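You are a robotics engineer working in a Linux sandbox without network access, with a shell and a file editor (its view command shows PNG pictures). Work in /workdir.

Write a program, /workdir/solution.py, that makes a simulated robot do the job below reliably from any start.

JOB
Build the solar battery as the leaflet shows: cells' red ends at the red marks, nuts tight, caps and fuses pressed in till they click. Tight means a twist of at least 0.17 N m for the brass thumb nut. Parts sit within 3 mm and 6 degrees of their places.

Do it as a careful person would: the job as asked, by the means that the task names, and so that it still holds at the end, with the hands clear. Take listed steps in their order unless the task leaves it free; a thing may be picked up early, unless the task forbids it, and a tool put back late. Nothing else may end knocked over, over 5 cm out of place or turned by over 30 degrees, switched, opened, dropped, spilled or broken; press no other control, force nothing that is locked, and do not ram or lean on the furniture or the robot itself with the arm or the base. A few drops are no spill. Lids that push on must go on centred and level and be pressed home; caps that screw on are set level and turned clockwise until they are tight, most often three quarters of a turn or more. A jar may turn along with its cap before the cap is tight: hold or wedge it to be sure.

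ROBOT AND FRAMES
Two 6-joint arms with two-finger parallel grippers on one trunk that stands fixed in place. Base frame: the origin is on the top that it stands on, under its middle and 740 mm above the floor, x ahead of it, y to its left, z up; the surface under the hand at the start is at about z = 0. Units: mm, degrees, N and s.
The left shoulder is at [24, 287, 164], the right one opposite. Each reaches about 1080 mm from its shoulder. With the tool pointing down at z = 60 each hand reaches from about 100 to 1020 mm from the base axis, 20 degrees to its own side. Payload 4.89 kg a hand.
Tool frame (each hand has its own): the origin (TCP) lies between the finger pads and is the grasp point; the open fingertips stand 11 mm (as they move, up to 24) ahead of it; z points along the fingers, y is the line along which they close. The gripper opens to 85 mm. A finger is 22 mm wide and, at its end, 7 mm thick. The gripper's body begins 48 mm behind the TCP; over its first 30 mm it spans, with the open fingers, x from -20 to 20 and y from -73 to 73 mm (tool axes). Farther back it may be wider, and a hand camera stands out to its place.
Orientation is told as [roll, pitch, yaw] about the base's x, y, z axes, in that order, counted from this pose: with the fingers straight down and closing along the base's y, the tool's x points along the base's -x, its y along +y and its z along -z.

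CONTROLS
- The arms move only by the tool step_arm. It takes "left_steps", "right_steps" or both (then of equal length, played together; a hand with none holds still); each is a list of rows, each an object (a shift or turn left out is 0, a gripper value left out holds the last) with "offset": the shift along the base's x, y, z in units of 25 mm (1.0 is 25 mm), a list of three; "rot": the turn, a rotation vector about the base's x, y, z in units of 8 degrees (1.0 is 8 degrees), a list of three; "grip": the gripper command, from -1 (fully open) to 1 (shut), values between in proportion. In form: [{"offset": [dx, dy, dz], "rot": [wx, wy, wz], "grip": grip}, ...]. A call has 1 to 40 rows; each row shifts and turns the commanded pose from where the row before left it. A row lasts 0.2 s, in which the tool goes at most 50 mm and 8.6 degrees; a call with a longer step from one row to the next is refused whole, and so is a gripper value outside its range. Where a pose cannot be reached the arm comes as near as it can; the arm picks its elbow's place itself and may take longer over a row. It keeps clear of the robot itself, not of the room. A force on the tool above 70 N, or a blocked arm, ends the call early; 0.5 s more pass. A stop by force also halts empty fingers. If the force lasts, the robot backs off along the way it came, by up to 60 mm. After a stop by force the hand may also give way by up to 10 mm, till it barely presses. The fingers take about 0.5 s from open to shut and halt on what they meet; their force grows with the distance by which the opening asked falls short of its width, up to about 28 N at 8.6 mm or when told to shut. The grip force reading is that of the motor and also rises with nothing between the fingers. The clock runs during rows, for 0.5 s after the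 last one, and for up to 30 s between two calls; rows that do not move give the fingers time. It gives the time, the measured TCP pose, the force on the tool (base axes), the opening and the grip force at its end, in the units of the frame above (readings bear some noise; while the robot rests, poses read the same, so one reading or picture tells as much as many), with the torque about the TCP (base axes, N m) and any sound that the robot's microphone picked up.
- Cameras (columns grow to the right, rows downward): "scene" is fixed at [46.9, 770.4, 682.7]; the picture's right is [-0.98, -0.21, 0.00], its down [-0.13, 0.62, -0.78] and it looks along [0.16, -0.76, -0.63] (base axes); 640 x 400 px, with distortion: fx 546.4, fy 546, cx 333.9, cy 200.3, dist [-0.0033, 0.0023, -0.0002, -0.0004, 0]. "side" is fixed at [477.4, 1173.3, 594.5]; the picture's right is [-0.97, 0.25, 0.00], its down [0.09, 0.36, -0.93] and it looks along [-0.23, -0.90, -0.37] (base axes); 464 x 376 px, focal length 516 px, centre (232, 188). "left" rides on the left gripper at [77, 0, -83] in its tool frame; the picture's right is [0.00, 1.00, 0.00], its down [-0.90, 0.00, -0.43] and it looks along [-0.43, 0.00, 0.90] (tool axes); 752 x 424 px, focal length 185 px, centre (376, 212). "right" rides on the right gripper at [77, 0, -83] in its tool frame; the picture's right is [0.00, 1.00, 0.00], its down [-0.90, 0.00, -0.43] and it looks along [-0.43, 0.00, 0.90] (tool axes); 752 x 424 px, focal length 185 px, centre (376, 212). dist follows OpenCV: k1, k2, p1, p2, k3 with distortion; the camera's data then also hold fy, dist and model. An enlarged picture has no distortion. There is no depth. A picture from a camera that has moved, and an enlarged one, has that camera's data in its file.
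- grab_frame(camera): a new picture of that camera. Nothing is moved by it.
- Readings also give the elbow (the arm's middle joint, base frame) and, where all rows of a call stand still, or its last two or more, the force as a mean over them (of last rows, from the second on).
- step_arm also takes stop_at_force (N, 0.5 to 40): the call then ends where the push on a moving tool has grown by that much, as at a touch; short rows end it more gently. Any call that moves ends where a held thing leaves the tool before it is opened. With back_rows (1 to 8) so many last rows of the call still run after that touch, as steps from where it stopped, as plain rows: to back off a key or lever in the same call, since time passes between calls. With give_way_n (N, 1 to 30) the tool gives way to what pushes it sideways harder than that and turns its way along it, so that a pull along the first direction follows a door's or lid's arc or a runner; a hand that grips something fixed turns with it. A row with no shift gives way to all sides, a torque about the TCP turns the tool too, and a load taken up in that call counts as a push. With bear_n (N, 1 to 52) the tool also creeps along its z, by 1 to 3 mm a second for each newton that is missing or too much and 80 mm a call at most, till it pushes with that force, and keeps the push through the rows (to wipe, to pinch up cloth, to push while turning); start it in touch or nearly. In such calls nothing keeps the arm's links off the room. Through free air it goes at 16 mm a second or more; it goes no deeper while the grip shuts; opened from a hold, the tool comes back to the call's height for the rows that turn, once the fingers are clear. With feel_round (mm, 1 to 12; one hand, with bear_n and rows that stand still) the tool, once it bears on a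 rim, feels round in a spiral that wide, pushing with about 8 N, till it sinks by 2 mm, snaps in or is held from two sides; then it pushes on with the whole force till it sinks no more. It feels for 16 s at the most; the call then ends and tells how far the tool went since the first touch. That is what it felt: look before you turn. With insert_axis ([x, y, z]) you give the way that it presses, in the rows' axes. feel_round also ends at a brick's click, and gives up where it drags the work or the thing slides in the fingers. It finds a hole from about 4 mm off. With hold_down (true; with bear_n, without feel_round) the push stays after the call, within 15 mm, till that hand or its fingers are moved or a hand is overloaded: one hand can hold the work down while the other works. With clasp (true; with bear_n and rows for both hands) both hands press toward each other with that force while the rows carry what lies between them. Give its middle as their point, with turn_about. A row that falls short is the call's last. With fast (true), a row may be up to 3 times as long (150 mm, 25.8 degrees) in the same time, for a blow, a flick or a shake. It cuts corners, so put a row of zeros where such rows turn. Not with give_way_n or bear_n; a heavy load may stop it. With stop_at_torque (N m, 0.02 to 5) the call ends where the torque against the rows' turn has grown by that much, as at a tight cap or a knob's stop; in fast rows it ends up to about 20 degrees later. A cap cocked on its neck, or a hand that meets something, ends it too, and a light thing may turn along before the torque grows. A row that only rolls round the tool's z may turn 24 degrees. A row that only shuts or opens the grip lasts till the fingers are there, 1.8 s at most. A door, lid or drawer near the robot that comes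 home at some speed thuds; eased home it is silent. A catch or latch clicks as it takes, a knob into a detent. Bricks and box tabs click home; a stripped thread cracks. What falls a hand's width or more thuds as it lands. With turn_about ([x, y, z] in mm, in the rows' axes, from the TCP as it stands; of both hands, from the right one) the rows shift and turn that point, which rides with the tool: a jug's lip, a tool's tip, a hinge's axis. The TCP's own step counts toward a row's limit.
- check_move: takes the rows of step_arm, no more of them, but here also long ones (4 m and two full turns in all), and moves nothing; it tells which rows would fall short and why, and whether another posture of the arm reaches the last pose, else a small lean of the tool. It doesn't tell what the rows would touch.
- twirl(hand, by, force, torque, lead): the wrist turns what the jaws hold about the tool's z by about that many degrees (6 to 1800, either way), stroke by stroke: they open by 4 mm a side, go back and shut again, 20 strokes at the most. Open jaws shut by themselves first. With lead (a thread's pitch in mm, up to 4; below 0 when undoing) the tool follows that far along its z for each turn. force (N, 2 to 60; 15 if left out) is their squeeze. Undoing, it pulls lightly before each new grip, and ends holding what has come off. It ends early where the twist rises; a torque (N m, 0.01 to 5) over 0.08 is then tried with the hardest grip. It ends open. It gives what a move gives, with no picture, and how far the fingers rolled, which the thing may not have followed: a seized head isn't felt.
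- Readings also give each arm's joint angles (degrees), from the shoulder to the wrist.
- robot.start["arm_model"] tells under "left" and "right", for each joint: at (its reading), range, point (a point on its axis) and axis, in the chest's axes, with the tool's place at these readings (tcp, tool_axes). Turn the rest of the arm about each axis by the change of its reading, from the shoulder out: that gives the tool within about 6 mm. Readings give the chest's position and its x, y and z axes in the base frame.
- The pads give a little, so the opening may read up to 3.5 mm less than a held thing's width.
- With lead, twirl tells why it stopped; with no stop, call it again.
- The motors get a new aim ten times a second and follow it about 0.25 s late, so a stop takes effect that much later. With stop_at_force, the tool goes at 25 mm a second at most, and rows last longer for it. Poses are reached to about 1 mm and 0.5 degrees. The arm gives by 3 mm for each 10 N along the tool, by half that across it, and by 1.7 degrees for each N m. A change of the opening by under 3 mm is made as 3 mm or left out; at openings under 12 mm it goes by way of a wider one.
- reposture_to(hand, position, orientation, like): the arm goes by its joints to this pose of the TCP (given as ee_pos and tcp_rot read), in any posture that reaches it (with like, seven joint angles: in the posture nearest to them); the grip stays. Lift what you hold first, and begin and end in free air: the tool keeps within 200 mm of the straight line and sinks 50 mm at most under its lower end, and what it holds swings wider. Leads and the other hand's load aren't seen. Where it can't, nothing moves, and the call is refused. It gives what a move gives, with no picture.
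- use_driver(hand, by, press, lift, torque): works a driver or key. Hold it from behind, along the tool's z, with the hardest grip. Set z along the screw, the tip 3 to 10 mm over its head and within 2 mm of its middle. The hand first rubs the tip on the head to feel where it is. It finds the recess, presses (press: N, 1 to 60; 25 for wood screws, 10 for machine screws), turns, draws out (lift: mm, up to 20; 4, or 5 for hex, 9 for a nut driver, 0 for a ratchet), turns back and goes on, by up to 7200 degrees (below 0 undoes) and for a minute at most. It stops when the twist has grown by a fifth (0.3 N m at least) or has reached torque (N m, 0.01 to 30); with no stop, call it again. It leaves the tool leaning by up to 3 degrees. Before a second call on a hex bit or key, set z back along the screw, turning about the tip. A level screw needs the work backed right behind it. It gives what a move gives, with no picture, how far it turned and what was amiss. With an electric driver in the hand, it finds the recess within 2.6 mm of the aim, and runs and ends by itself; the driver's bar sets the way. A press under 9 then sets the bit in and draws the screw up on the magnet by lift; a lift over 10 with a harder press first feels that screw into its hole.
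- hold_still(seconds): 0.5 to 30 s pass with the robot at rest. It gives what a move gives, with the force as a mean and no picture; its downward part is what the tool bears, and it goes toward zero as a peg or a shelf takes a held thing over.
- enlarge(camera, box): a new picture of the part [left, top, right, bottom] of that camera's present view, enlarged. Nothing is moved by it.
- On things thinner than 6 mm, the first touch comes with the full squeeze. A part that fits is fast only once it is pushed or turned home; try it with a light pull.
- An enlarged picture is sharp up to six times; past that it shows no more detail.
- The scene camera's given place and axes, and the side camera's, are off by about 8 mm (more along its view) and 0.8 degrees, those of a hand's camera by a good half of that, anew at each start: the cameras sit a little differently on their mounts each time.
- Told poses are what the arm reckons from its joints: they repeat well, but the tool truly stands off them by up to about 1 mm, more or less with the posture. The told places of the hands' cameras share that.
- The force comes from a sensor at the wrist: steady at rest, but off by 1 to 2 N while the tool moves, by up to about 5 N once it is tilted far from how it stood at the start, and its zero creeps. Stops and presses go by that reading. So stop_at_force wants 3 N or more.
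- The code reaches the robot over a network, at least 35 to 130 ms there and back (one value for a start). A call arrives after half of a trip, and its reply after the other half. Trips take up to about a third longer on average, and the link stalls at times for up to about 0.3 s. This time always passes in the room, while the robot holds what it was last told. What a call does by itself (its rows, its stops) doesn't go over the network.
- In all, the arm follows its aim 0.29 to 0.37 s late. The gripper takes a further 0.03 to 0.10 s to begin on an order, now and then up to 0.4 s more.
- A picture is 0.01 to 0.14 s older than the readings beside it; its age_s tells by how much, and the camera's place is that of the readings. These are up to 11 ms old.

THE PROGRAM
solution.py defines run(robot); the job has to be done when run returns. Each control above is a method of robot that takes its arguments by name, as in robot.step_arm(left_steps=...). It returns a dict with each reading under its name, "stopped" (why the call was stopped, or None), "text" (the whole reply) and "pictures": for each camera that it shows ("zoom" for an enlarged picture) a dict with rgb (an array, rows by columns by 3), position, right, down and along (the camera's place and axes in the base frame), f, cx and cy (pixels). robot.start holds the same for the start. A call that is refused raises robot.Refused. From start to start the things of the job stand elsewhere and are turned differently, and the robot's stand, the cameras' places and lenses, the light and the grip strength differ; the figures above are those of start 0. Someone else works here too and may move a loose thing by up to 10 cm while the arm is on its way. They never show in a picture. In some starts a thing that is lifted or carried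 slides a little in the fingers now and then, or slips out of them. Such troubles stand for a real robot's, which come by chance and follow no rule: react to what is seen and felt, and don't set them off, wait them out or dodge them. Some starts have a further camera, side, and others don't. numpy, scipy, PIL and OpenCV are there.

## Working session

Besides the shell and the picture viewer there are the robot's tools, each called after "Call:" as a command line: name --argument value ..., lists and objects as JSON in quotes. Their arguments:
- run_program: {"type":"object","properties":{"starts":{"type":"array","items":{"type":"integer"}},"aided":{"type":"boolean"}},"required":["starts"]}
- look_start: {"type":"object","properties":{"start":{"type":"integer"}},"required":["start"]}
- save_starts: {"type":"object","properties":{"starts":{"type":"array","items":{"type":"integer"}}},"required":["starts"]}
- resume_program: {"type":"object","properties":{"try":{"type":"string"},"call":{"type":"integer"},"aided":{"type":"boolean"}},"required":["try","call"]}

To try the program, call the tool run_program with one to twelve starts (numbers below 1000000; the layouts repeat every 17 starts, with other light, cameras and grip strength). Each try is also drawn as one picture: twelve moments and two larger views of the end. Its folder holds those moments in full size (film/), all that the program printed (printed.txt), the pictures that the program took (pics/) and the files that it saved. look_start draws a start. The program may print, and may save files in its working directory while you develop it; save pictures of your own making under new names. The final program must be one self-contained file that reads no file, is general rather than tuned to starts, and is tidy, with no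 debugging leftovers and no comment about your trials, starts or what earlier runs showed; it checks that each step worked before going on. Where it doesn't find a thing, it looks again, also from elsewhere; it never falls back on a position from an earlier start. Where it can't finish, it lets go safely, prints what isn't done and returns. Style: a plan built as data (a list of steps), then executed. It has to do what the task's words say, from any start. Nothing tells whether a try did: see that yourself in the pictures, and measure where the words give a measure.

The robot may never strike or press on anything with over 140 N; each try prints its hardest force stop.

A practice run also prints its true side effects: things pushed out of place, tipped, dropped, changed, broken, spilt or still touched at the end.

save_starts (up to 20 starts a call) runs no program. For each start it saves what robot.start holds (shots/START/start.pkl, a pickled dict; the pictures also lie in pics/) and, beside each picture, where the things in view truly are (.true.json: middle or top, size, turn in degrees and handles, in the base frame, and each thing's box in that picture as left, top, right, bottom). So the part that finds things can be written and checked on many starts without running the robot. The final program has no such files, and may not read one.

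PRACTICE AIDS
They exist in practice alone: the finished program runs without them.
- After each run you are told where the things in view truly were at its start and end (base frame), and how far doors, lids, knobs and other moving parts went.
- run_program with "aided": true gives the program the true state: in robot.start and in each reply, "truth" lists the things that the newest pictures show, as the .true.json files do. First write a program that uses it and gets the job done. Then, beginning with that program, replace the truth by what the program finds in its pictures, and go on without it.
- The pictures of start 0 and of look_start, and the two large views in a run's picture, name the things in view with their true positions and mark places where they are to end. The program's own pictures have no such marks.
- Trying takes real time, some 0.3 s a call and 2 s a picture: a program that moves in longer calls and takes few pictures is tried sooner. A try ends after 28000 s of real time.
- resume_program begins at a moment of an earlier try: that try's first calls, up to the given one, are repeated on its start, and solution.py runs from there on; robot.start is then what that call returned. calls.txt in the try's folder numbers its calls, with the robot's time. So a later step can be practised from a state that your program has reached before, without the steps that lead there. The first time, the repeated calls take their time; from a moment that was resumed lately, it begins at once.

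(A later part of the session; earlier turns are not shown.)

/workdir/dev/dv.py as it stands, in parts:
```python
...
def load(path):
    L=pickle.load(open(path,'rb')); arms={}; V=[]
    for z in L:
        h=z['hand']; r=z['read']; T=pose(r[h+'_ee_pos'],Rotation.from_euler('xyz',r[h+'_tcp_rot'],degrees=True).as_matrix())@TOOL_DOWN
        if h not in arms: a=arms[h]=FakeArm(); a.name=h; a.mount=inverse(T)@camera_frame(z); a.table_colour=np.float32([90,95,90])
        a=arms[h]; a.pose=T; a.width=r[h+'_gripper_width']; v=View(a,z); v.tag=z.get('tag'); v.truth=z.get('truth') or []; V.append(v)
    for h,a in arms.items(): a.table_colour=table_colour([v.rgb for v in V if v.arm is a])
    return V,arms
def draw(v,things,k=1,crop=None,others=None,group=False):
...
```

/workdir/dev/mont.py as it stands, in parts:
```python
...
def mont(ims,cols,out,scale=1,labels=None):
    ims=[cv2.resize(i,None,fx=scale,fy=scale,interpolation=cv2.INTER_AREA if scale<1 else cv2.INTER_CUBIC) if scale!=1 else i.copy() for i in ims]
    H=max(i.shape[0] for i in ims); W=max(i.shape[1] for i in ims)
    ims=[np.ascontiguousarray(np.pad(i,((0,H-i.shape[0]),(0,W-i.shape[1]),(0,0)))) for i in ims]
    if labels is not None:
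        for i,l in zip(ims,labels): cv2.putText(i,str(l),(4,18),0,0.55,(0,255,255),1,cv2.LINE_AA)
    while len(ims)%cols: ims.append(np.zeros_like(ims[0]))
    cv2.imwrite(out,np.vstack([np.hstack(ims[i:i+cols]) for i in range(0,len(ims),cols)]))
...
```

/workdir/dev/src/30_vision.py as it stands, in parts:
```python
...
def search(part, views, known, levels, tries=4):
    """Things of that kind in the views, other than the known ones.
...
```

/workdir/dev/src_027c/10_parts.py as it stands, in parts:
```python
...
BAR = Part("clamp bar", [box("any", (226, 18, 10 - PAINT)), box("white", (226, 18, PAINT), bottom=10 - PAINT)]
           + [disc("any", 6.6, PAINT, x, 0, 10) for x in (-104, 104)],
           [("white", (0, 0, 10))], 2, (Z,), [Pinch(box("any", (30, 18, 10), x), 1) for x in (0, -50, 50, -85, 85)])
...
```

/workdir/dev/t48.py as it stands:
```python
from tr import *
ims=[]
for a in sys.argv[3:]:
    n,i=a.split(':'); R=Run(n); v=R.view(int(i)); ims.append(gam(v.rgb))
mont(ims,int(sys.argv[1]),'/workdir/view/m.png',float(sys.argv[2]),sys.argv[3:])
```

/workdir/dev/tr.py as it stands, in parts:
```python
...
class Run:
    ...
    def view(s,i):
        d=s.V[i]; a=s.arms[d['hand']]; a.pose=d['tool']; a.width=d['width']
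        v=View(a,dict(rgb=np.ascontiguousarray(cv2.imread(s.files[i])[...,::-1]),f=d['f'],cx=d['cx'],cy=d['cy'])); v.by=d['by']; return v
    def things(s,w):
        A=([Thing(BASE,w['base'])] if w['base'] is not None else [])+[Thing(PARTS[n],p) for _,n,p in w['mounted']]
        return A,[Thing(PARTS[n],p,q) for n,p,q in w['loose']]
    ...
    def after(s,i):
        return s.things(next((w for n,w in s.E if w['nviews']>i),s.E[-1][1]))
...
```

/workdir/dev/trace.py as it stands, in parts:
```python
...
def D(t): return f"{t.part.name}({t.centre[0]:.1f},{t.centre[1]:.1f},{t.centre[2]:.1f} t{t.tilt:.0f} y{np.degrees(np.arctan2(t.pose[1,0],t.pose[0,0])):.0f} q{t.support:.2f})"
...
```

```bash
cd /workdir/dev; cat > f.sh <<'E'
#!/bin/bash
# f.sh RUN "label" [filter] [width]: the trace of one step without calls
grep -v "step_\|twirl" /workdir/runs/$1/trace.txt | awk -v s="== $2" '/== /{p=index($0,s)} p' | cut -c1-${4:-150} | grep -v "^   [a-z]\|attempt done\|== \|! attempt\|! carry_to" | eval ${3:-cat}
E
chmod +x f.sh; ./f.sh 028_start161 "last cell" "head -n 24"; echo; ./f.sh 028_start164 "first orange" "head -n 24"; python3 t48.py 3 0.62 028_start161:68 028_start161:71 028_start171:82 028_start171:83 028_start171:94 028_start161:74
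```

```text
[c210 v52]   inspect cell(426.0,407.0,45.0 t0 y98 q0.74) -> cell(426.0,406.9,44.8 t0 y98 q0.77) cpu1.2
[c210 v52]   choose left cost 1.45  lean 0.01 0.03 open 50.00 to [291.8,-76.8,9.1] cpu0.1
[c216 v53]   picked cell(426.1,406.5,44.8 t0 y98 q0.84) w 34.00
[c217 v53]   ! line_up what was held has slipped out
[c218 v53]   seek cell(426.3,407.0,75.0 t0 y98 q0.84)
[c231 v57]   inspect cell(426.3,407.0,45.2 t0 y98 q0.84) -> cell(434.6,359.4,26.1 t97 y-90 q0.83) cpu3.0
[c231 v57]   seek done 19
[c237 v59]   inspect cell(434.6,359.4,26.1 t97 y-90 q0.83) -> cell(434.5,359.5,26.2 t97 y-87 q0.79) cpu2.1
[c237 v59]   choose left cost 5.18 staged lean 6.93 6.93 open 85 to [314.8,577.1,26.1] cpu0.4
[c243 v60]   picked cell(434.4,359.6,25.8 t97 y-87 q0.81) w 75.20
[c247 v60]   seek cell(345.8,534.0,51.2 t97 y-60 q0.81)
[c254 v62]   inspect cell(345.8,534.0,20.8 t97 y-60 q0.81) -> cell(353.5,527.6,17.0 t90 y-61 q0.77) cpu1.6
[c254 v62]   seek done 19
[c260 v64]   inspect cell(353.5,527.6,17.0 t90 y-61 q0.77) -> cell(353.3,527.7,16.8 t90 y-59 q0.77) cpu3.5
[c260 v64]   choose left cost 3.93 staged lean 0.09 0.09 open 85 to [376.2,598.4,17.2] cpu0.3
[c266 v65]   picked cell(353.5,527.7,16.1 t91 y-83 q0.74) w 75.20
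[c268 v65]   INJECT 43.48 56.76
[c271 v65]   seek cell(370.7,539.2,47.3 t91 y-76 q0.74)
[c278 v67]   inspect cell(370.7,539.2,17.6 t91 y-76 q0.74) -> cell(364.9,537.3,17.0 t90 y-80 q0.74) cpu3.0
[c278 v67]   seek done 19
[c284 v69]   inspect cell(364.9,537.3,17.0 t90 y-80 q0.74) -> cell(364.9,537.1,17.0 t90 y-54 q0.76) cpu3.9
[c284 v69]   choose left cost 3.95 staged lean 0.10 0.10 open 85 to [394.4,597.2,17.2] cpu0.3
[c290 v70]   picked cell(365.4,537.4,16.5 t91 y-69 q0.77) w 75.20
[c303 v72]   inspect cell(419.9,559.5,17.3 t90 y-124 q0.77) -> cell(420.3,558.8,17.4 t90 y-58 q0.72) cpu2.8

[c651 v146]   inspect orange busbar(324.5,155.4,11.1 t0 y0 q0.86) -> orange busbar(324.9,155.2,11.1 t0 y0 q0.88) cpu0.6
[c651 v146]   choose right cost 2.41 staged lean 0.03 0.03 open 35.00 to [220.,40.,0.1] cpu4.7
[c659 v147]   picked orange busbar(325.1,155.8,11.0 t0 y0 q0.84) w 18.80
[c674 v149]   inspect orange busbar(220.3,40.4,5.1 t0 y60 q0.84) -> orange busbar(220.3,40.6,5.2 t0 y60 q0.84) cpu0.6
[c674 v149]   choose right cost 2.24 staged lean 0.00 0.00 open 35.00 to [120.,0.,0.1] cpu4.4
[c682 v150]   picked orange busbar(220.7,40.5,5.0 t0 y60 q0.87) w 18.80
[c695 v152]   inspect orange busbar(120.1,0.1,5.1 t0 y60 q0.87) -> orange busbar(120.1,0.0,4.1 t0 y60 q0.88) cpu0.5
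[c695 v152]   choose right cost 2.30 staged lean 0.02 0.02 open 35.00 to [200.,20.,0.1] cpu4.5
[c701 v153]   picked orange busbar(120.3,0.2,4.4 t0 y60 q0.92) w 18.80
[c716 v155]   inspect orange busbar(199.8,20.2,4.5 t0 y60 q0.92) -> orange busbar(199.6,19.9,5.0 t0 y60 q0.87) cpu0.5
[c716 v155]   choose right cost 2.21 staged lean 0.01 0.01 open 35.00 to [120.,-0.,0.1] cpu4.2
[c724 v156]   picked orange busbar(199.9,19.9,5.0 t0 y60 q0.91) w 18.80
[c726 v156]   INJECT 55.76 81.96
[c729 v156]   seek orange busbar(166.1,12.8,35.2 t0 y60 q0.91)
[c738 v158]   inspect orange busbar(166.1,12.8,5.1 t0 y60 q0.91) -> orange busbar(177.5,16.5,4.7 t0 y60 q0.86) cpu0.6
[c738 v158]   seek done 17
[c744 v160]   inspect orange busbar(177.5,16.5,4.7 t0 y60 q0.86) -> orange busbar(177.5,16.7,4.5 t0 y60 q0.87) cpu0.5
[c744 v160]   choose left cost 2.18 staged lean 0.00 0.00 open 35.00 to [120.,-0.,0.1] cpu3.5
[c750 v161]   picked orange busbar(177.4,16.9,4.6 t0 y59 q0.93) w 18.80
[c752 v161]   INJECT 2.09 59.99
[c755 v161]   seek orange busbar(120.0,-0.2,34.9 t0 y-60 q0.93)
[c764 v163]   inspect orange busbar(120.0,-0.2,5.1 t0 y-60 q0.93) -> orange busbar(123.8,0.6,4.3 t0 y126 q0.90) cpu0.5
[c764 v163]   seek done 17
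[c770 v165]   inspect orange busbar(123.8,0.6,4.3 t0 y126 q0.90) -> orange busbar(123.6,0.4,4.1 t0 y126 q0.89) cpu0.5
```

View /workdir/view/m.png

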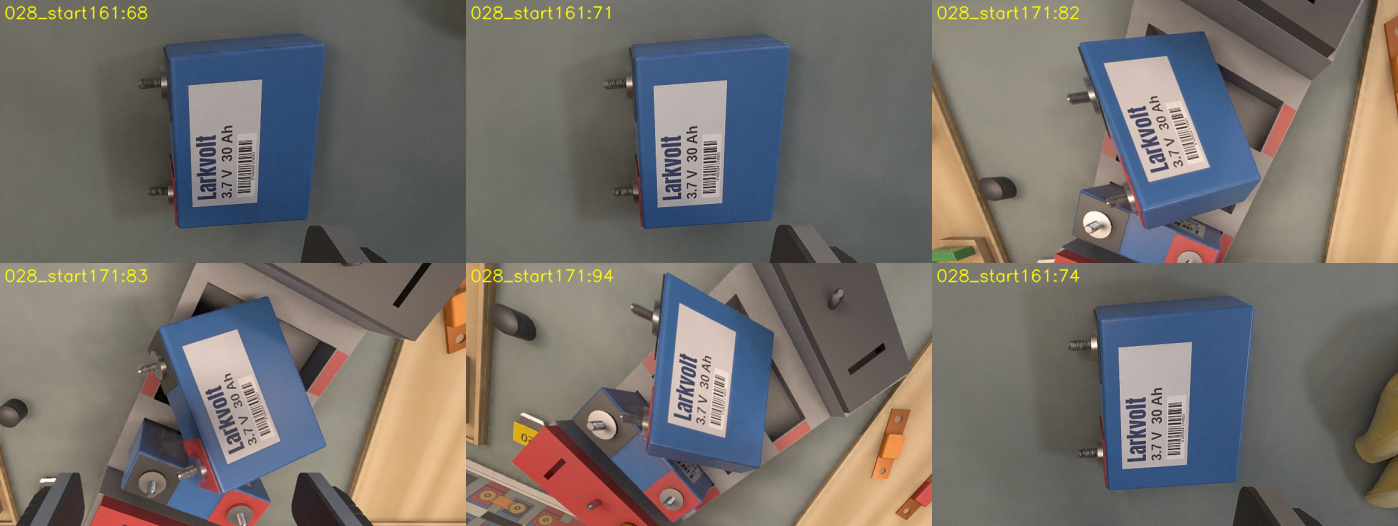

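```bash
cd /workdir/dev; cat > t60.py <<'E'
import re,glob,numpy as np,collections
n=collections.Counter(); starts=collections.Counter(); tot=0
for f in sorted(glob.glob('/workdir/runs/02[0-8]_*/trace.txt')):
    L=open(f).read().split('\n'); inj=False; tot+=1
    for k,l in enumerate(L):
        m=re.search(r'picked (.*?)\((.*?) t',l)
        if m: part,at,k0,inj=m[1],np.array(eval(m[2])),k,False
        m=re.search(r'choose .* to (\[.*?\])',l)
        if m: to=np.array(eval(m[1]))
        if 'INJECT' in l: inj=True
        m=re.search(r'seek (?!done)(.*?)\((.*?) t',l)
        if m and not inj:
            p=np.array(eval(m[2])); calls=[x for x in L[k0:k] if 'step_' in x]
            why=[x for x in L[k0:k] if '  ! ' in x][0].split('! ')[1][:45]
            print(f.split('/')[-2],part,f'gone {np.hypot(*(p-at)[:2]):.0f} left {np.hypot(*(p-to)[:2]):.0f} z {p[2]:.0f} calls {len(calls)}',why); starts[f]+=1
print(len(starts),tot)
E
python3 t60.py
```

```text
024_start102 green fuse gone 89 left 209 z 128 calls 3 attempt what was held has slipped out
025_start13 red busbar gone 236 left 31 z 129 calls 3 line_up what was held has slipped out
025_start16 orange busbar gone 186 left 5 z 67 calls 4 attempt what was held has slipped out
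025_start16 orange busbar gone 0 left 260 z 128 calls 2 line_up what was held has slipped out
025_start16 orange busbar gone 0 left 224 z 106 calls 2 line_up what was held has slipped out
025_start3 cell gone 162 left 67 z 175 calls 3 line_up what was held has slipped out
025_start3 yellow fuse gone 103 left 248 z 136 calls 3 attempt what was held has slipped out
025_start8 red busbar gone 0 left 301 z 128 calls 3 line_up what was held has slipped out
025_start9 cell gone 1 left 1 z 52 calls 4 attempt the right hand was stopped on its way
025_start9 cell gone 0 left 21 z 50 calls 4 attempt the right hand was stopped on its way
025_start9 cell gone 0 left 21 z 50 calls 4 attempt the right hand was stopped on its way
025_start9 cell gone 1 left 20 z 50 calls 4 attempt the right hand was stopped on its way
025_start9 cell gone 1 left 20 z 51 calls 4 attempt the right hand was stopped on its way
025_start9 cell gone 1 left 20 z 50 calls 4 attempt the right hand was stopped on its way
026_start135 red busbar gone 249 left 200 z 31 calls 3 line_up what was held has slipped out
026_start135 red busbar gone 137 left 100 z 37 calls 3 line_up what was held has slipped out
026_start135 thumb nut gone 60 left 158 z 43 calls 3 line_up what was held has slipped out
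026_start135 guard gone 147 left 267 z 162 calls 6 line_up the right hand met something on its w
026_start135 guard gone 0 left 269 z 112 calls 2 line_up what was held has slipped out
026_start136 red cap gone 224 left 199 z 35 calls 3 line_up what was held has slipped out
026_start136 guard gone 0 left 376 z 129 calls 2 line_up what was held has slipped out
026_start139 cell gone 34 left 265 z 72 calls 3 line_up what was held has slipped out
027_start148 cell gone 442 left 0 z 100 calls 3 line_up what was held has slipped out
027_start151 black cap gone 311 left 100 z 48 calls 3 line_up what was held has slipped out
027_start155 orange busbar gone 0 left 444 z 40 calls 2 line_up what was held has slipped out
027_start155 thumb nut gone 149 left 366 z 41 calls 3 line_up what was held has slipped out
027_start155 thumb nut gone 20 left 316 z 41 calls 3 line_up what was held has slipped out
027_start159 thumb nut gone 294 left 236 z 38 calls 3 line_up what was held has slipped out
028_start160 cell gone 0 left 120 z 48 calls 2 attempt what was held has slipped out
028_start160 red busbar gone 0 left 105 z 35 calls 3 line_up what was held has slipped out
028_start160 yellow fuse gone 75 left 388 z 53 calls 3 attempt what was held has slipped out
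028_start161 cell gone 1 left 502 z 75 calls 2 line_up what was held has slipped out
028_start161 cell gone 196 left 53 z 51 calls 3 attempt what was held has slipped out
028_start163 cell gone 428 left 2 z 87 calls 39 attempt what was held has slipped out
028_start163 red busbar gone 1 left 158 z 46 calls 3 line_up what was held has slipped out
028_start163 thumb nut gone 153 left 37 z 43 calls 3 attempt what was held has slipped out
028_start165 orange busbar gone 0 left 102 z 35 calls 2 line_up what was held has slipped out
028_start165 green fuse gone 79 left 349 z 46 calls 3 line_up what was held has slipped out
028_start167 thumb nut gone 0 left 148 z 108 calls 2 line_up what was held has slipped out
028_start168 thumb nut gone 74 left 152 z 39 calls 3 line_up what was held has slipped out
028_start168 thumb nut gone 71 left 9 z 42 calls 3 attempt what was held has slipped out
028_start169 cell gone 192 left 153 z 76 calls 3 line_up what was held has slipped out
028_start169 thumb nut gone 1 left 348 z 39 calls 2 line_up what was held has slipped out
028_start169 black cap gone 78 left 53 z 105 calls 3 line_up what was held has slipped out
028_start169 yellow fuse gone 415 left 124 z 35 calls 3 attempt what was held has slipped out
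20 72
```

```bash
cd /workdir/dev; for s in 166 169 162 160; do echo "-- $s"; ./f.sh 028_start$s "guard" "head -n 11" 140; done; grep -A3 "seek guard" ../runs/028_start162/trace.txt | cut -c1-250 | head -3;  grep -B12 -m1 "is caught" ../runs/028_start162/trace.txt | cut -c1-250
```

```text
-- 166
[c1784 v391]   inspect guard(365.4,-425.6,39.6 t0 y-0 q0.85) -> guard(365.4,-425.2,38.1 t0 y0 q0.82) cpu0.4
[c1784 v391]   choose right cost 0.07  lean 0.05 0.01 open 32.00 to [313.1,-56.4,71.1] cpu0.1
[c1790 v392]   picked guard(366.4,-424.9,38.1 t0 y0 q0.90) w 16.00
[c1795 v393]   INJECT 82.42 153.26
[c1797 v393]   ! line_up what was held has slipped out
[c1798 v393]   seek guard(329.9,-10.2,161.4 t0 y-20 q0.87)
[c1812 v397]   ! inspect the guard is not where it was
[c1812 v397]   seek done 0
[c1850 v409] survey cpu27 base(312.7,-56.3,50.7 t0 y-20 q0.59) back 540.00 3 
[c1856 v411]   ! inspect the guard is not where it was
[c1896 v423] survey cpu22 base(312.7,-56.5,50.7 t0 y-20 q0.59) back 540.00 3 
-- 169
[c1649 v333]   inspect guard(365.0,-425.5,37.9 t0 y-0 q0.85) -> guard(365.4,-425.3,38.6 t0 y0 q0.88) cpu0.6
[c1649 v333]   choose right cost 0.07  lean 0.04 0.02 open 32.00 to [327.5,-49.9,71.2] cpu0.1
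[c1655 v334]   picked guard(365.8,-425.3,38.6 t0 y0 q0.90) w 15.90
[c1662 v335]   line_up base [0.6,0.3,0.1,0.,0.,0.2] 0.63 inhand [-0.3,0.2,-0.1,-0.1,0.2,0.] 0.77 tool [328.3,-49.9,148.]
[c1668 v335]   INJECT 39.43 184.94
[c1670 v335]   ! line_up what was held has slipped out
[c1671 v335]   seek guard(178.8,-55.9,158.0 t0 y92 q0.77)
[c1683 v339]   inspect guard(178.8,-55.9,34.6 t0 y92 q0.77) -> guard(197.6,-52.7,32.9 t0 y90 q0.75) cpu8.5
[c1683 v339]   seek done 3
[c1691 v341]   inspect guard(197.6,-52.7,32.9 t0 y90 q0.75) -> guard(197.3,-53.0,32.6 t0 y90 q0.79) cpu1.5
[c1691 v341]   choose left cost 0.05  lean 0.03 0.01 open 32.00 to [328.1,-49.6,71.3] cpu0.1
-- 162
[c1499 v309]   inspect guard(366.2,-425.6,38.4 t2 y-180 q0.75) -> guard(365.9,-425.3,38.2 t1 y0 q0.85) cpu1.3
[c1499 v309]   choose right cost 0.12  lean 0.55 0.09 open 32.00 to [362.4,-50.4,71.1] cpu0.1
[c1505 v310]   picked guard(365.8,-424.9,38.4 t0 y0 q0.81) w 16.00
[c1507 v310]   INJECT 163.68 683.50
[c1509 v310]   ! line_up what was held has slipped out
[c1510 v310]   seek guard(306.7,41.3,160.2 t0 y-4 q0.81)
[c1535 v316]   ! inspect the guard is not where it was
[c1535 v316]   seek done 0
[c1575 v328] survey cpu28 base(363.3,-50.7,50.7 t0 y176 q0.77) back 540.00 3 
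[c1582 v330]   ! inspect the right hand is caught
[c1583 v330]   ! inspect the right hand is caught
-- 160
[c1790 v365]   inspect guard(364.9,-126.7,36.6 t0 y0 q0.73) -> guard(364.8,-125.4,38.7 t0 y-0 q0.70) cpu0.8
[c1790 v365]   choose left cost 0.11  lean 0.13 0.17 open 32.00 to [393.4,255.5,71.2] cpu0.1
[c1796 v366]   picked guard(365.7,-126.4,38.7 t0 y-0 q0.94) w 16.00
[c1798 v366]   INJECT 57.54 529.71
[c1800 v366]   ! line_up what was held has slipped out
[c1801 v366]   seek guard(533.6,244.0,153.5 t0 y-90 q0.94)
[c1813 v370]   ! inspect the guard is not where it was
[c1813 v370]   seek done 0
[c1839 v378] survey cpu16 base(392.7,255.1,50.6 t0 y-91 q0.76) back 540.00 3 
[c1845 v380]   ! inspect the guard is not where it was
[c1873 v388] survey cpu23 base(392.9,255.8,50.6 t0 y-91 q0.76) back 540.00 3 
[c1510 v310]   seek guard(306.7,41.3,160.2 t0 y-4 q0.81)
[c1511 v310]      r step_ 2  [306.1,41.3,223.3] [0.,0.1,-3.7] F [-0.9,-0.9,0.1] w 20.80
[c1513 v310]      r step_ 12  [409.8,94.3,317.2] [0.,0.2,-0.1] F [-1.3,-1.1,0.3] w 84.80
[c1562 v323]      r step_ 12  [439.9,-356.7,334.8] [0.,0.,-14.9] F [-1.5,-1.4,0.8] w 84.80
[c1565 v324]      r step_ 12  [339.4,-277.9,334.7] [0.,9.8,-14.9] F [-1.4,-1.2,0.6] w 84.80
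[c1568 v325]      r step_ 12  [440.3,-278.6,335.1] [0.2,0.2,-15.4] F [-1.3,-1.1,0.5] w 84.80
[c1571 v326]      r step_ 12  [339.3,-79.1,334.5] [-0.1,9.8,-15.2] F [-1.1,-1.3,0.5] w 84.80
[c1574 v327]      r step_ 12  [439.6,-79.6,334.2] [0.3,0.1,-14.8] F [-1.4,-0.9,0.2] w 84.80
[c1575 v328] survey cpu28 base(363.3,-50.7,50.7 t0 y176 q0.77) back 540.00 3 
   black cap(546.0,-102.0,16.3 t102 y-95 q0.62)
   red cap(356.9,-91.8,94.2 t71 y88 q0.51)
   red cap(409.9,-29.2,93.3 t90 y-3 q0.48)
[c1577 v328]      r step_ 12  [369.1,65.,248.] [0.,0.3,60.2] F [-1.,-0.9,0.8] w 84.80
[c1580 v329]      r step_ 12  [400.1,-99.4,248.4] [0.2,0.,60.] F [-1.1,-0.7,0.3] w 84.80
[c1582 v330]      r step_ 8  [398.7,-99.6,396.] [0.1,0.1,60.1] F [-1.,-0.4,0.5] w 84.80 the right forearm leant on something, up to 112 N hardest press of base, trunk or arm so far: 106 N stops so far: 1 stopped in row 8 (right hand): the arm was blo
[c1582 v330]   ! inspect the right hand is caught
```

```bash
cd /workdir/dev; grep -m1 "forearm leant" ../runs/028_start162/trace.txt | cut -c90-; grep " l step_" ../runs/028_start162/trace.txt | tail -3 | cut -c1-200; sed -n '/c1582 v330/,$p' ../runs/028_start162/trace.txt | cut -c1-260 | head -8; grep -l "leant" ../runs/0[12]*/trace.txt; python3 - <<'E'
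from tr import *
R=Run('028_start162'); 
for n,w in R.E[-6:-4]: print(n,[D(t) for t in R.things(w)[1]])
E
python3 t48.py 3 0.62 028_start162:310 028_start162:312 028_start162:313 028_start162:314 028_start162:315 028_start162:328 028_start166:395 028_start166:396 028_start166:400; ls ../runs/028_start162/film
```

```text
he right forearm leant on something, up to 112 N hardest press of base, trunk or arm so far: 106 N stops so far: 1 stopped in row 8 (right hand): the arm was blocked (forearm on something outside); the commanded pose is now the measured one
[c1551 v320]      l step_ 12  [339.3,-79.9,334.6] [0.1,9.7,-15.1] F [1.2,-0.6,-0.8] w 85.10
[c1554 v321]      l step_ 12  [440.,-79.1,334.6] [0.3,0.2,-15.1] F [1.3,-0.5,-0.8] w 85.10
[c1557 v322]      l step_ 25  [341.7,708.3,269.9] [-0.1,-0.2,32.4] F [1.6,-0.9,-1.] w 85.10
[c1582 v330]      r step_ 8  [398.7,-99.6,396.] [0.1,0.1,60.1] F [-1.,-0.4,0.5] w 84.80 the right forearm leant on something, up to 112 N hardest press of base, trunk or arm so far: 106 N stops so far: 1 stopped in row 8 (right hand): the arm was blocked (fore
[c1582 v330]   ! inspect the right hand is caught
[c1582 v330]   ! attempt the right hand is caught
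[c1582 v330] == guard
[c1583 v330]      r step_ 1  [397.6,-100.1,395.9] [0.4,0.3,60.1] F [-0.7,-0.9,0.6] w 84.80 the right forearm leant on something, up to 69 N hardest press of base, trunk or arm so far: 106 N stops so far: 2 stopped in row 1 (right hand): the arm was blocked (fo
[c1583 v330]   ! inspect the right hand is caught
[c1583 v330]   ! attempt the right hand is caught
[c1583 v330] == guard
../runs/022_start103/trace.txt
../runs/025_start13/trace.txt
../runs/025_start16/trace.txt
../runs/025_start3/trace.txt
../runs/026_start135/trace.txt
../runs/026_start136/trace.txt
../runs/026_start147/trace.txt
../runs/028_start162/trace.txt
../runs/028_start166/trace.txt
../runs/028_start170/trace.txt
inspect ['black cap(546.0,-102.0,16.3 t102 y-95 q0.62 w0)', 'red cap(356.9,-91.8,94.2 t71 y88 q0.51 w0)', 'red cap(409.9,-29.2,93.3 t90 y-3 q0.48 w0)', 'guard(195.6,151.2,212.5 t76 y-138 q0.49 w0)']
attempt ['black cap(546.0,-102.0,16.3 t102 y-95 q0.62 w0)', 'red cap(356.9,-91.8,94.2 t71 y88 q0.51 w0)', 'red cap(409.9,-29.2,93.3 t90 y-3 q0.48 w0)', 'guard(195.6,151.2,212.5 t76 y-138 q0.49 w0)']
00_0s.png
01_57s.png
02_190s.png
03_334s.png
04_518s.png
05_794s.png
06_1273s.png
07_1664s.png
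08_2061s.png
09_2588s.png
10_3586s.png
11_4150s.png
```

View /workdir/view/m.png

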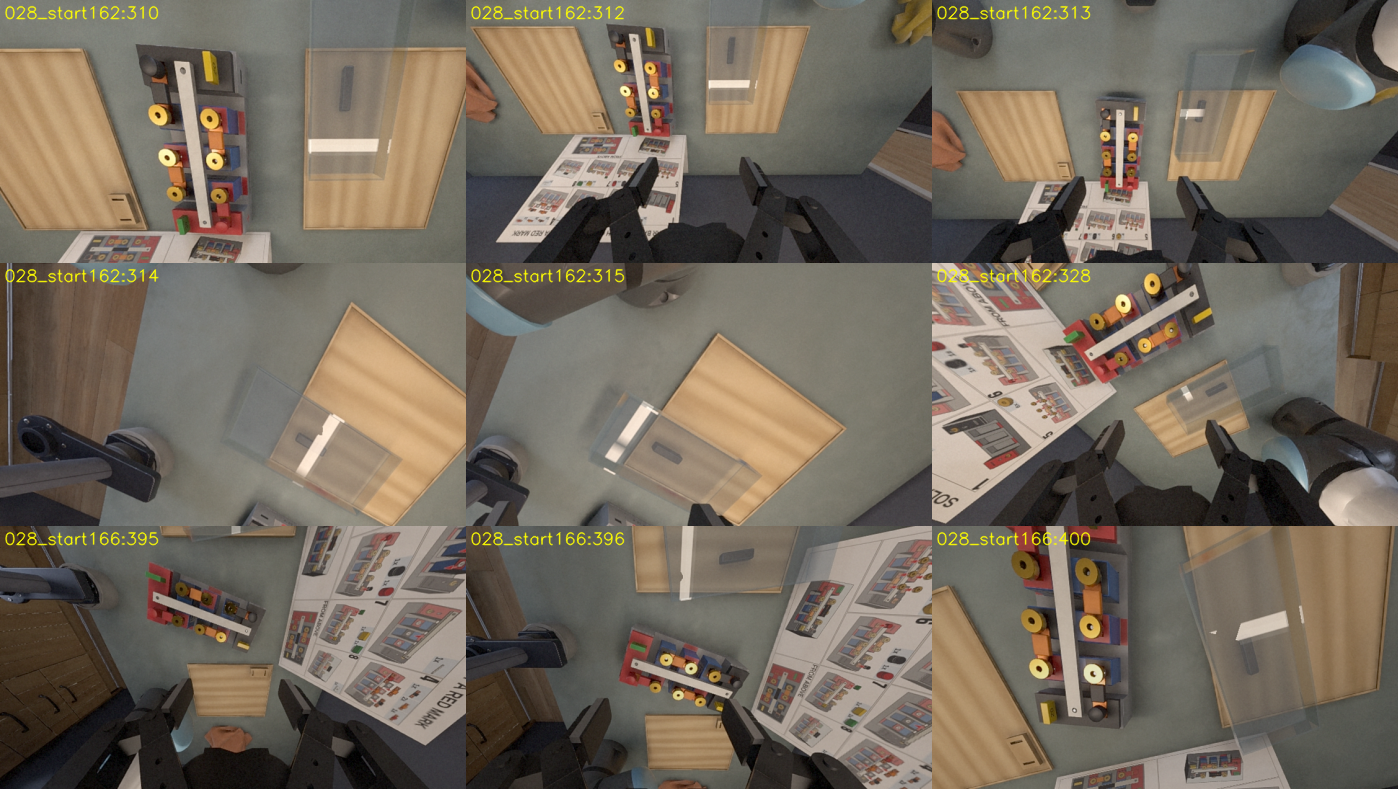

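```bash
cd /workdir/dev; for s in 166 170; do grep -B3 -A2 "leant" ../runs/028_start$s/trace.txt | cut -c1-270 | head -20; echo; done; python3 - <<'E'
import pickle,numpy as np
for s in (162,166,170):
    import glob,json
    for f in sorted(glob.glob(f'/workdir/runs/028_start{s}/pics/000_*.json')):
        d=json.load(open(f)); print(s,f.split('/')[-1],np.round(d.get('position',0)))
E
```

```text
[c1522 v335]   picked black cap(140.3,104.0,9.7 t89 y-0 q0.72) w 19.60
[c1523 v335]      r step_ 2  [140.,86.4,57.1] [-1.6,-43.8,90.7] F [-0.5,0.2,-1.] w 19.60
[c1524 v335]   INJECT 132.94 617.35
[c1525 v335]      r step_ 34 {'stop_at_force': 30} [442.6,7.5,116.6] [-0.1,44.9,36.3] F [-1.,0.4,-2.2] w 31.60 the right forearm leant on something, up to 43 N
[c1526 v335]      r step_ 1  [442.6,7.5,116.6] [-0.1,44.9,36.3] F [-0.8,0.4,-1.7] w 0.00
[c1526 v335]   ! line_up what was held has slipped out

[c1882 v370]   line_up base [0.6,0.2,-0.3,-0.,0.1,-0.1] 0.62 inhand [0.,-0.1,-0.1,0.1,-0.1,-0.1] 0.52 tool [412.6,54.3,107.3]
[c1883 v370]      l step_ 5 {'stop_at_force': 10} [412.7,53.8,123.4] [-0.2,60.,-6.9] F [-1.7,1.1,-1.9] w 28.90
[c1884 v370]      l step_ 1  [412.7,53.9,123.4] [-0.2,60.,-6.9] F [-1.5,1.4,-1.8] w 28.90
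[c1885 v370]      l step_ 12 {'stop_at_force': 4} [413.3,54.2,115.1] [-0.2,59.9,-6.9] F [-2.2,0.7,-3.1] w 28.90 the left wrist leant on something, up to 6 N stopped in row 9 (left hand): FORCE; the commanded pose now lies on the row's line, as far along as the tool got
[c1886 v370]      l step_ 10 {'bear_n': 15, 'give_way_n': 3} [414.2,54.3,111.7] [-0.4,61.9,-6.8] F [-0.4,-0.3,12.4] w 28.90 the left wrist leant on something, up to 8 N
[c1887 v370]      l step_ 1  [414.2,54.3,111.8] [-0.4,61.8,-6.8] F [-2.1,0.3,-1.8] w 32.80 the left wrist leant on something, up to 6 N
[c1888 v370]      l step_ 3  [412.6,54.2,154.4] [-0.4,61.8,-6.8] F [-1.8,1.3,-1.9] w 32.80
[c1890 v370]      l step_ 12  [390.5,56.6,157.2] [0.2,-0.2,-30.1] F [-0.4,0.5,-0.4] w 0.00

162 000_left.json [466. 140. 423.]
162 000_right.json [ 422. -257.  400.]
162 000_scene.json [ 136. -114. 1133.]
162 000_side.json [ 78. 825. 496.]
166 000_left.json [387. 107. 446.]
166 000_right.json [ 505. -420.  366.]
166 000_scene.json [279. 517. 990.]
166 000_side.json [ -28. 1198.  590.]
170 000_left.json [466. 136. 377.]
170 000_right.json [ 488. -421.  458.]
170 000_scene.json [369. 720. 761.]
170 000_side.json [  39. -170. 1148.]
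```

View /workdir/runs/028_start162/film/11_4150s.png

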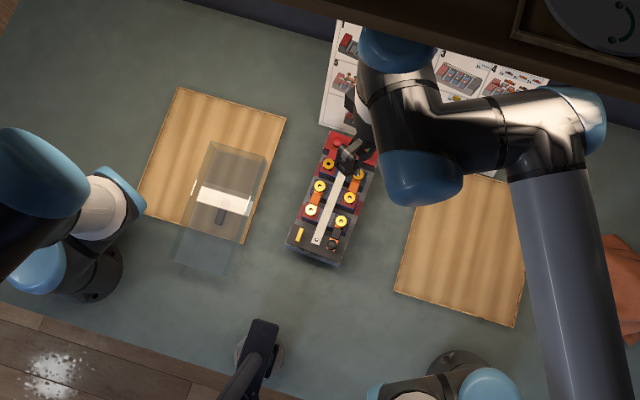

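```bash
cd /workdir/dev; for s in 163 164 170; do echo "-- $s"; ./f.sh 028_start$s "clamp bar" "head -n 19 | tail -n 17" 150; done
```

```text
-- 163
[c308 v70]   picked clamp bar(365.4,-314.7,11.3 t0 y0 q0.90) w 18.00
[c310 v70]   INJECT 277.37 400.70
[c312 v70]   ! line_up what was held has slipped out
[c313 v70]   seek clamp bar(464.7,-219.1,70.9 t0 y60 q0.90)
[c326 v74]   inspect clamp bar(464.7,-219.1,44.2 t0 y60 q0.90) -> clamp bar(443.5,-219.1,13.3 t7 y41 q0.91) cpu3.4
[c326 v74]   seek done 16
[c332 v76]   inspect clamp bar(443.5,-219.1,13.3 t7 y41 q0.91) -> clamp bar(443.4,-219.1,13.5 t7 y41 q0.90) cpu2.4
[c332 v76]   choose right cost 2.86  lean 7.00 0.06 open 34.00 to [366.5,-46.2,84.2] cpu0.3
[c338 v77]   picked clamp bar(443.6,-219.7,13.5 t7 y41 q0.48) w 18.00
[c340 v77]   INJECT 96.98 421.84
[c342 v77]   ! line_up what was held has slipped out
[c343 v77]   seek clamp bar(404.1,-43.9,124.4 t0 y94 q0.48)
[c371 v85]   inspect clamp bar(404.1,-43.9,96.8 t0 y94 q0.48) -> clamp bar(435.4,-46.9,14.2 t53 y-85 q0.53) cpu29.6
[c371 v85]   seek done 16
[c389 v91]   ! inspect the clamp bar is not where it was
[c429 v103] survey cpu31 base(367.3,-45.8,50.7 t0 y-86 q0.78) back 548.00 3 
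[c443 v107]   inspect clamp bar(367.3,-45.8,45.0 t0 y-86 q0.00) -> clamp bar(433.6,-34.0,14.2 t57 y-85 q0.54) cpu9.9
-- 164
[c381 v89]   picked clamp bar(365.5,-315.1,11.7 t0 y0 q0.91) w 18.20
[c383 v89]   INJECT 25.24 392.64
[c385 v89]   ! line_up what was held has slipped out
[c386 v89]   seek clamp bar(388.8,-60.3,124.2 t0 y90 q0.91)
[c395 v91]   ! check the clamp bar isn't in its seat
[c407 v95]   inspect clamp bar(388.8,-60.3,90.2 t0 y90 q0.91) -> clamp bar(400.0,-87.8,91.4 t40 y90 q0.57) cpu14.1
[c407 v95]   seek done 17
[c413 v97]   inspect clamp bar(400.0,-87.8,91.4 t40 y90 q0.57) -> clamp bar(400.1,-89.9,91.0 t39 y90 q0.56) cpu6.7
[c413 v97]   choose None
[c419 v97]   drag None clamp bar(390.1,-72.5,91.0 t39 y90 q0.56) cpu0.3
[c442 v103]   inspect clamp bar(390.1,-72.5,91.0 t39 y90 q0.56) -> clamp bar(401.8,-81.8,92.0 t44 y-90 q0.54) cpu22.9
[c442 v103]   choose None
[c442 v103]   ! drag the clamp bar can't be reached
[c448 v105]   inspect clamp bar(401.8,-81.8,92.0 t44 y-90 q0.34) -> clamp bar(401.3,-85.8,93.5 t20 y90 q0.50) cpu8.0
[c448 v105]   choose left cost 5.28  lean 20.23 0.03 open 34.00 to [389.5,-59.9,84.] cpu0.8
[c452 v106]   ! pick the clamp bar has been moved
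[c459 v108]   inspect clamp bar(401.2,-86.6,93.9 t20 y90 q0.36) -> clamp bar(402.4,-84.5,95.6 t9 y90 q0.54) cpu6.7
-- 170
[c270 v69]   picked clamp bar(364.7,-315.3,11.3 t0 y-0 q0.90) w 17.90
[c272 v69]   INJECT 425.69 438.33
[c274 v69]   ! line_up what was held has slipped out
[c275 v69]   seek clamp bar(393.9,-276.5,46.0 t0 y15 q0.90)
[c288 v73]   inspect clamp bar(393.9,-276.5,28.6 t0 y15 q0.90) -> clamp bar(370.6,-308.1,11.6 t0 y3 q0.91) cpu1.2
[c288 v73]   seek done 16
[c294 v75]   inspect clamp bar(370.6,-308.1,11.6 t0 y3 q0.91) -> clamp bar(370.6,-308.2,11.5 t0 y3 q0.88) cpu0.7
[c294 v75]   choose right cost 1.61  lean 0.04 0.08 open 34.00 to [342.1,-46.3,84.5] cpu0.2
[c300 v76]   picked clamp bar(370.7,-307.9,11.7 t0 y3 q0.91) w 17.90
[c302 v76]   INJECT 14.71 428.75
[c304 v76]   ! line_up what was held has slipped out
[c305 v76]   seek clamp bar(342.3,-47.2,120.6 t0 y84 q0.91)
[c314 v78]   ! check the clamp bar isn't in its seat
[c320 v80]   inspect clamp bar(342.3,-47.2,90.9 t0 y84 q0.91) -> clamp bar(349.4,-57.8,89.7 t8 y81 q0.52) cpu6.3
[c320 v80]   seek done 16
[c328 v82]   inspect clamp bar(349.4,-57.8,89.7 t8 y81 q0.52) -> clamp bar(350.0,-49.0,94.9 t32 y-99 q0.90) cpu6.4
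[c328 v82]   choose None
```

```bash
cd /workdir/dev; python3 - <<'E'
from tr import *
ims=[];lab=[]
for n,idx in (('028_start163',(83,84,105)),('028_start164',(95,96,107)),('028_start170',(78,80,81))):
    R=Run(n)
    for i in idx:
        v=R.view(i); A,L=R.after(i); ims.append(draw(v,[t for t in L if t.part is BAR],1,others=A+L)); lab.append(f'{n[-3:]}:{i}')
mont(ims,3,'/workdir/view/m.png',.66,lab)
E
```

```text
(no output)
```

View /workdir/view/m.png

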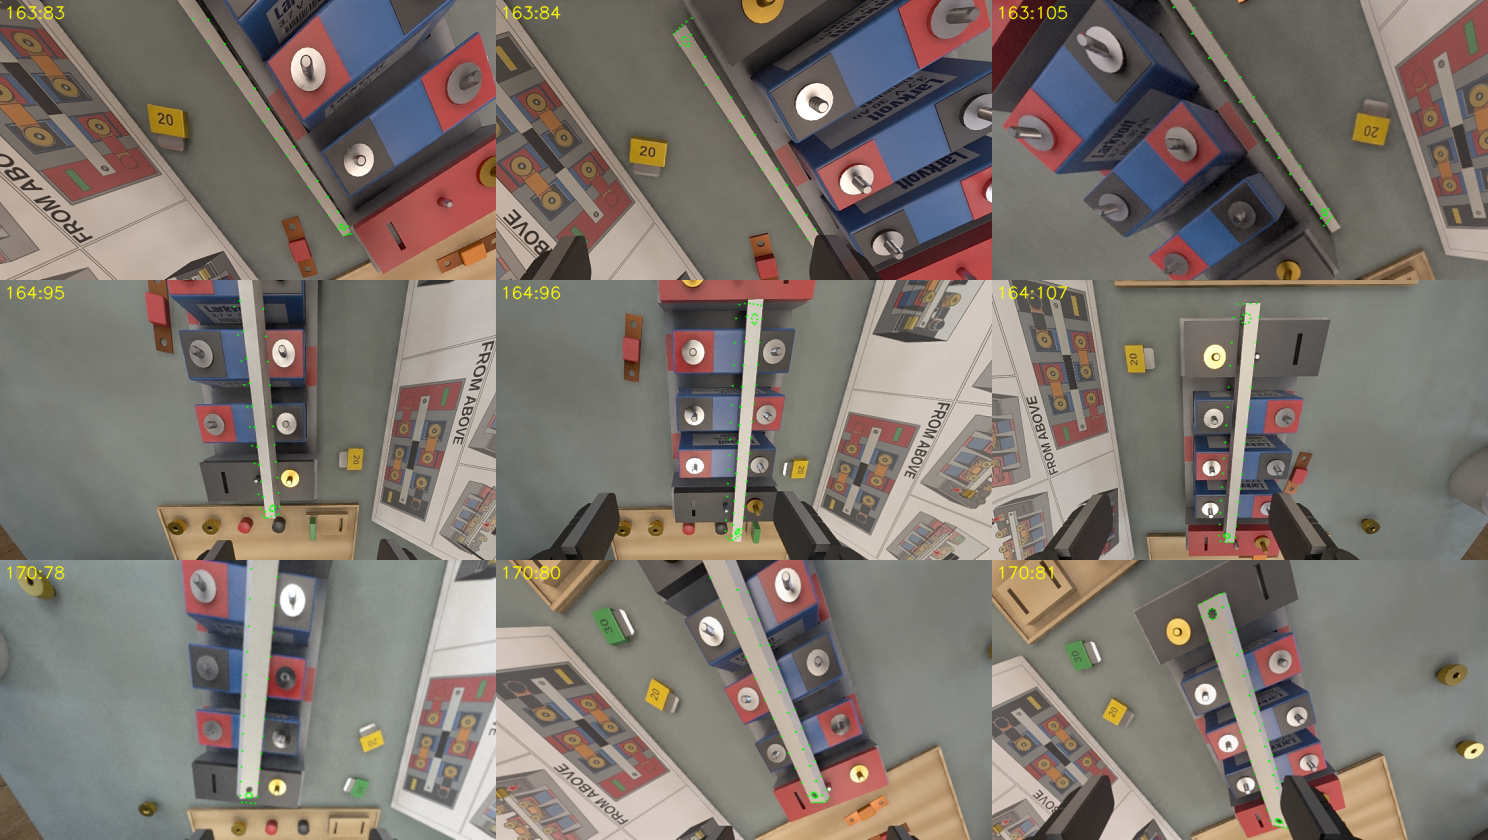

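```bash
cd /workdir/dev; echo "-- 165"; ./f.sh 028_start165 "black cap" "grep -v 'seek done\|line_up base' | head -n 26" 160; echo "-- 169"; ./f.sh 028_start169 "black cap" "grep -v 'seek done\|line_up base' | head -n 40" 160
```

```text
-- 165
[c1493 v337]   inspect black cap(413.1,-19.3,100.1 t82 y93 q0.54) -> black cap(417.1,-15.8,89.6 t64 y-8 q0.61) cpu7.3
[c1493 v337]   choose None
[c1493 v337]   ! drag the black cap can't be reached
[c1499 v339]   inspect black cap(417.1,-15.8,89.6 t64 y-8 q0.41) -> black cap(417.2,-15.7,89.9 t66 y-10 q0.61) cpu6.8
[c1499 v339]   choose None
[c1499 v339]   ! drag the black cap can't be reached
[c1505 v341]   inspect black cap(417.2,-15.7,89.9 t66 y-10 q0.41) -> black cap(417.6,-16.4,89.0 t77 y157 q0.63) cpu6.8
[c1505 v341]   choose None
[c1511 v341]   drag None black cap(317.6,-16.4,89.0 t77 y157 q0.63) cpu2.2
[c1520 v343]   inspect black cap(396.1,-259.8,14.5 t0 y-33 q0.67) -> black cap(395.9,-259.7,15.0 t0 y-32 q0.73) cpu1.2
[c1520 v343]   choose right cost 0.48  lean 0.00 0.09 open 36.00 to [477.3,-140.7,90.5] cpu0.8
[c1526 v344]   picked black cap(396.3,-259.7,15.0 t0 y-32 q0.92) w 19.40
[c1528 v344]   INJECT 4.07 189.45
[c1530 v344]   ! line_up what was held has slipped out
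[c1531 v344]   seek black cap(476.8,-140.7,126.6 t0 y91 q0.92)
[c1540 v346]   check [1.2,0.8,5.1,-0.2,-5.5,-0.] 0.32 base [1.9,0.5,0.6,-0.,0.1,-0.4] 0.72
[c1560 v352]   inspect black cap(478.9,-139.6,105.0 t5 y91 q0.32) -> black cap(536.8,-224.4,11.0 t180 y0 q0.77) cpu13.0
[c1572 v356]   ! inspect the black cap is not where it was
[c1578 v358]   inspect black cap(536.8,-224.4,11.0 t180 y0 q0.77) -> black cap(536.7,-224.4,11.0 t180 y-5 q0.77) cpu1.1
[c1578 v358]   choose None
[c1584 v358]   drag None black cap(536.7,-354.4,11.0 t180 y-5 q0.77) cpu4.6
[c1591 v360]   inspect black cap(536.7,-354.4,11.0 t180 y-5 q0.77) -> black cap(539.0,-351.3,9.0 t47 y163 q0.62) cpu5.5
[c1591 v360]   choose right cost 10.36 staged lean 14.30 60.00 open 28.00 to [280.,-160.,1.] cpu6.6
[c1597 v361]   picked black cap(539.1,-351.2,8.9 t46 y165 q0.51) w 18.70
[c1599 v361]   INJECT 139.93 383.59
[c1602 v361]   seek black cap(309.4,-233.3,42.4 t36 y-164 q0.51)
-- 169
[c1127 v231]   inspect black cap(418.3,-243.7,15.0 t0 y18 q0.75) -> black cap(418.1,-244.1,14.8 t0 y10 q0.81) cpu0.4
[c1127 v231]   choose right cost 0.88  lean 0.01 0.05 open 36.00 to [291.1,53.1,91.] cpu0.6
[c1133 v232]   picked black cap(418.3,-244.3,15.0 t0 y10 q0.75) w 19.50
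[c1135 v232]   INJECT 124.37 726.06
[c1137 v232]   ! line_up what was held has slipped out
[c1138 v232]   seek black cap(289.2,116.0,98.3 t0 y137 q0.75)
[c1153 v236]   inspect black cap(289.2,116.0,19.3 t0 y137 q0.75) -> black cap(288.3,139.9,15.4 t0 y-6 q0.76) cpu2.5
[c1161 v238]   inspect black cap(288.3,139.9,15.4 t0 y-6 q0.76) -> black cap(288.4,140.3,15.3 t0 y15 q0.74) cpu1.2
[c1161 v238]   choose right cost 0.45  lean 0.00 0.05 open 36.00 to [291.1,53.1,91.] cpu0.6
[c1167 v239]   picked black cap(288.5,140.6,15.4 t0 y15 q0.74) w 20.10
[c1169 v239]   INJECT 3.77 150.68
[c1171 v239]   ! line_up what was held has slipped out
[c1172 v239]   seek black cap(291.1,53.3,126.8 t0 y2 q0.74)
[c1181 v241]   ! check the black cap isn't in its seat
[c1199 v247]   inspect black cap(291.1,53.3,109.9 t0 y2 q0.74) -> black cap(250.8,91.8,10.6 t84 y-65 q0.74) cpu19.6
[c1205 v249]   inspect black cap(250.8,91.8,10.6 t84 y-65 q0.74) -> black cap(250.5,91.7,10.7 t83 y-66 q0.72) cpu0.3
[c1205 v249]   choose left cost 6.50 staged lean 18.35 0.00 open 25.50 to [164.4,27.5,10.] cpu1.3
[c1209 v250]   ! pick the black cap has been moved
[c1216 v252]   inspect black cap(250.5,91.2,11.3 t80 y-64 q0.44) -> black cap(251.0,91.5,11.0 t86 y-63 q0.77) cpu1.1
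[c1216 v252]   choose left cost 6.18 staged lean 4.04 0.00 open 33.50 to [164.4,27.5,10.] cpu1.3
[c1220 v253]   ! pick the black cap has been moved
[c1227 v255]   inspect black cap(250.5,91.6,11.0 t86 y-62 q0.39) -> black cap(251.0,91.3,9.9 t85 y-63 q0.73) cpu1.2
[c1227 v255]   choose left cost 6.00 staged lean 15.37 0.00 open 25.50 to [164.4,27.5,10.] cpu1.5
[c1231 v256]   ! pick the black cap has been moved
[c1238 v258]   inspect black cap(250.8,91.0,10.3 t84 y-62 q0.38) -> black cap(250.2,92.1,11.6 t83 y-64 q0.70) cpu0.3
[c1238 v258]   choose left cost 6.20 staged lean 16.13 0.00 open 25.50 to [164.4,27.5,10.] cpu1.4
[c1242 v259]   ! pick the black cap has been moved
[c1249 v261]   inspect black cap(250.0,91.9,11.8 t83 y-63 q0.43) -> black cap(251.0,91.3,8.1 t90 y29 q0.67) cpu1.2
[c1249 v261]   choose right cost 8.85 staged lean 21.08 15.00 open 36.00 to [155.6,-87.5,10.] cpu1.3
[c1257 v262]   picked black cap(250.9,91.8,7.9 t90 y30 q0.52) w 21.60
[c1272 v264]   inspect black cap(160.6,-79.8,7.7 t90 y150 q0.52) -> black cap(160.6,-80.2,10.9 t88 y57 q0.77) cpu0.9
[c1272 v264]   choose left cost 6.13  lean 27.67 60.06 open 36.00 to [291.,53.,91.1] cpu1.5
[c1276 v265]   ! pick the black cap has been moved
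[c1283 v267]   inspect black cap(160.4,-80.1,11.0 t88 y56 q0.45) -> black cap(160.2,-80.2,10.8 t90 y-121 q0.74) cpu0.9
[c1283 v267]   choose left cost 10.67 staged lean 33.26 60.00 open 36.00 to [160.,-20.,1.] cpu5.4
[c1289 v268]   picked black cap(160.3,-79.7,10.0 t91 y-122 q0.79) w 19.20
[c1304 v270]   inspect black cap(159.4,-20.1,12.1 t0 y120 q0.79) -> black cap(159.9,-19.4,10.7 t0 y13 q0.78) cpu1.1
[c1304 v270]   choose right cost 0.45  lean 0.02 0.07 open 36.00 to [291.,53.,91.1] cpu1.0
[c1310 v271]   picked black cap(159.6,-19.1,10.8 t0 y13 q0.91) w 18.90
[c1387 v275]   inspect black cap(159.9,-19.5,9.1 t0 y13 q0.88) -> black cap(161.6,-20.2,11.2 t180 y22 q0.82) cpu0.5
```

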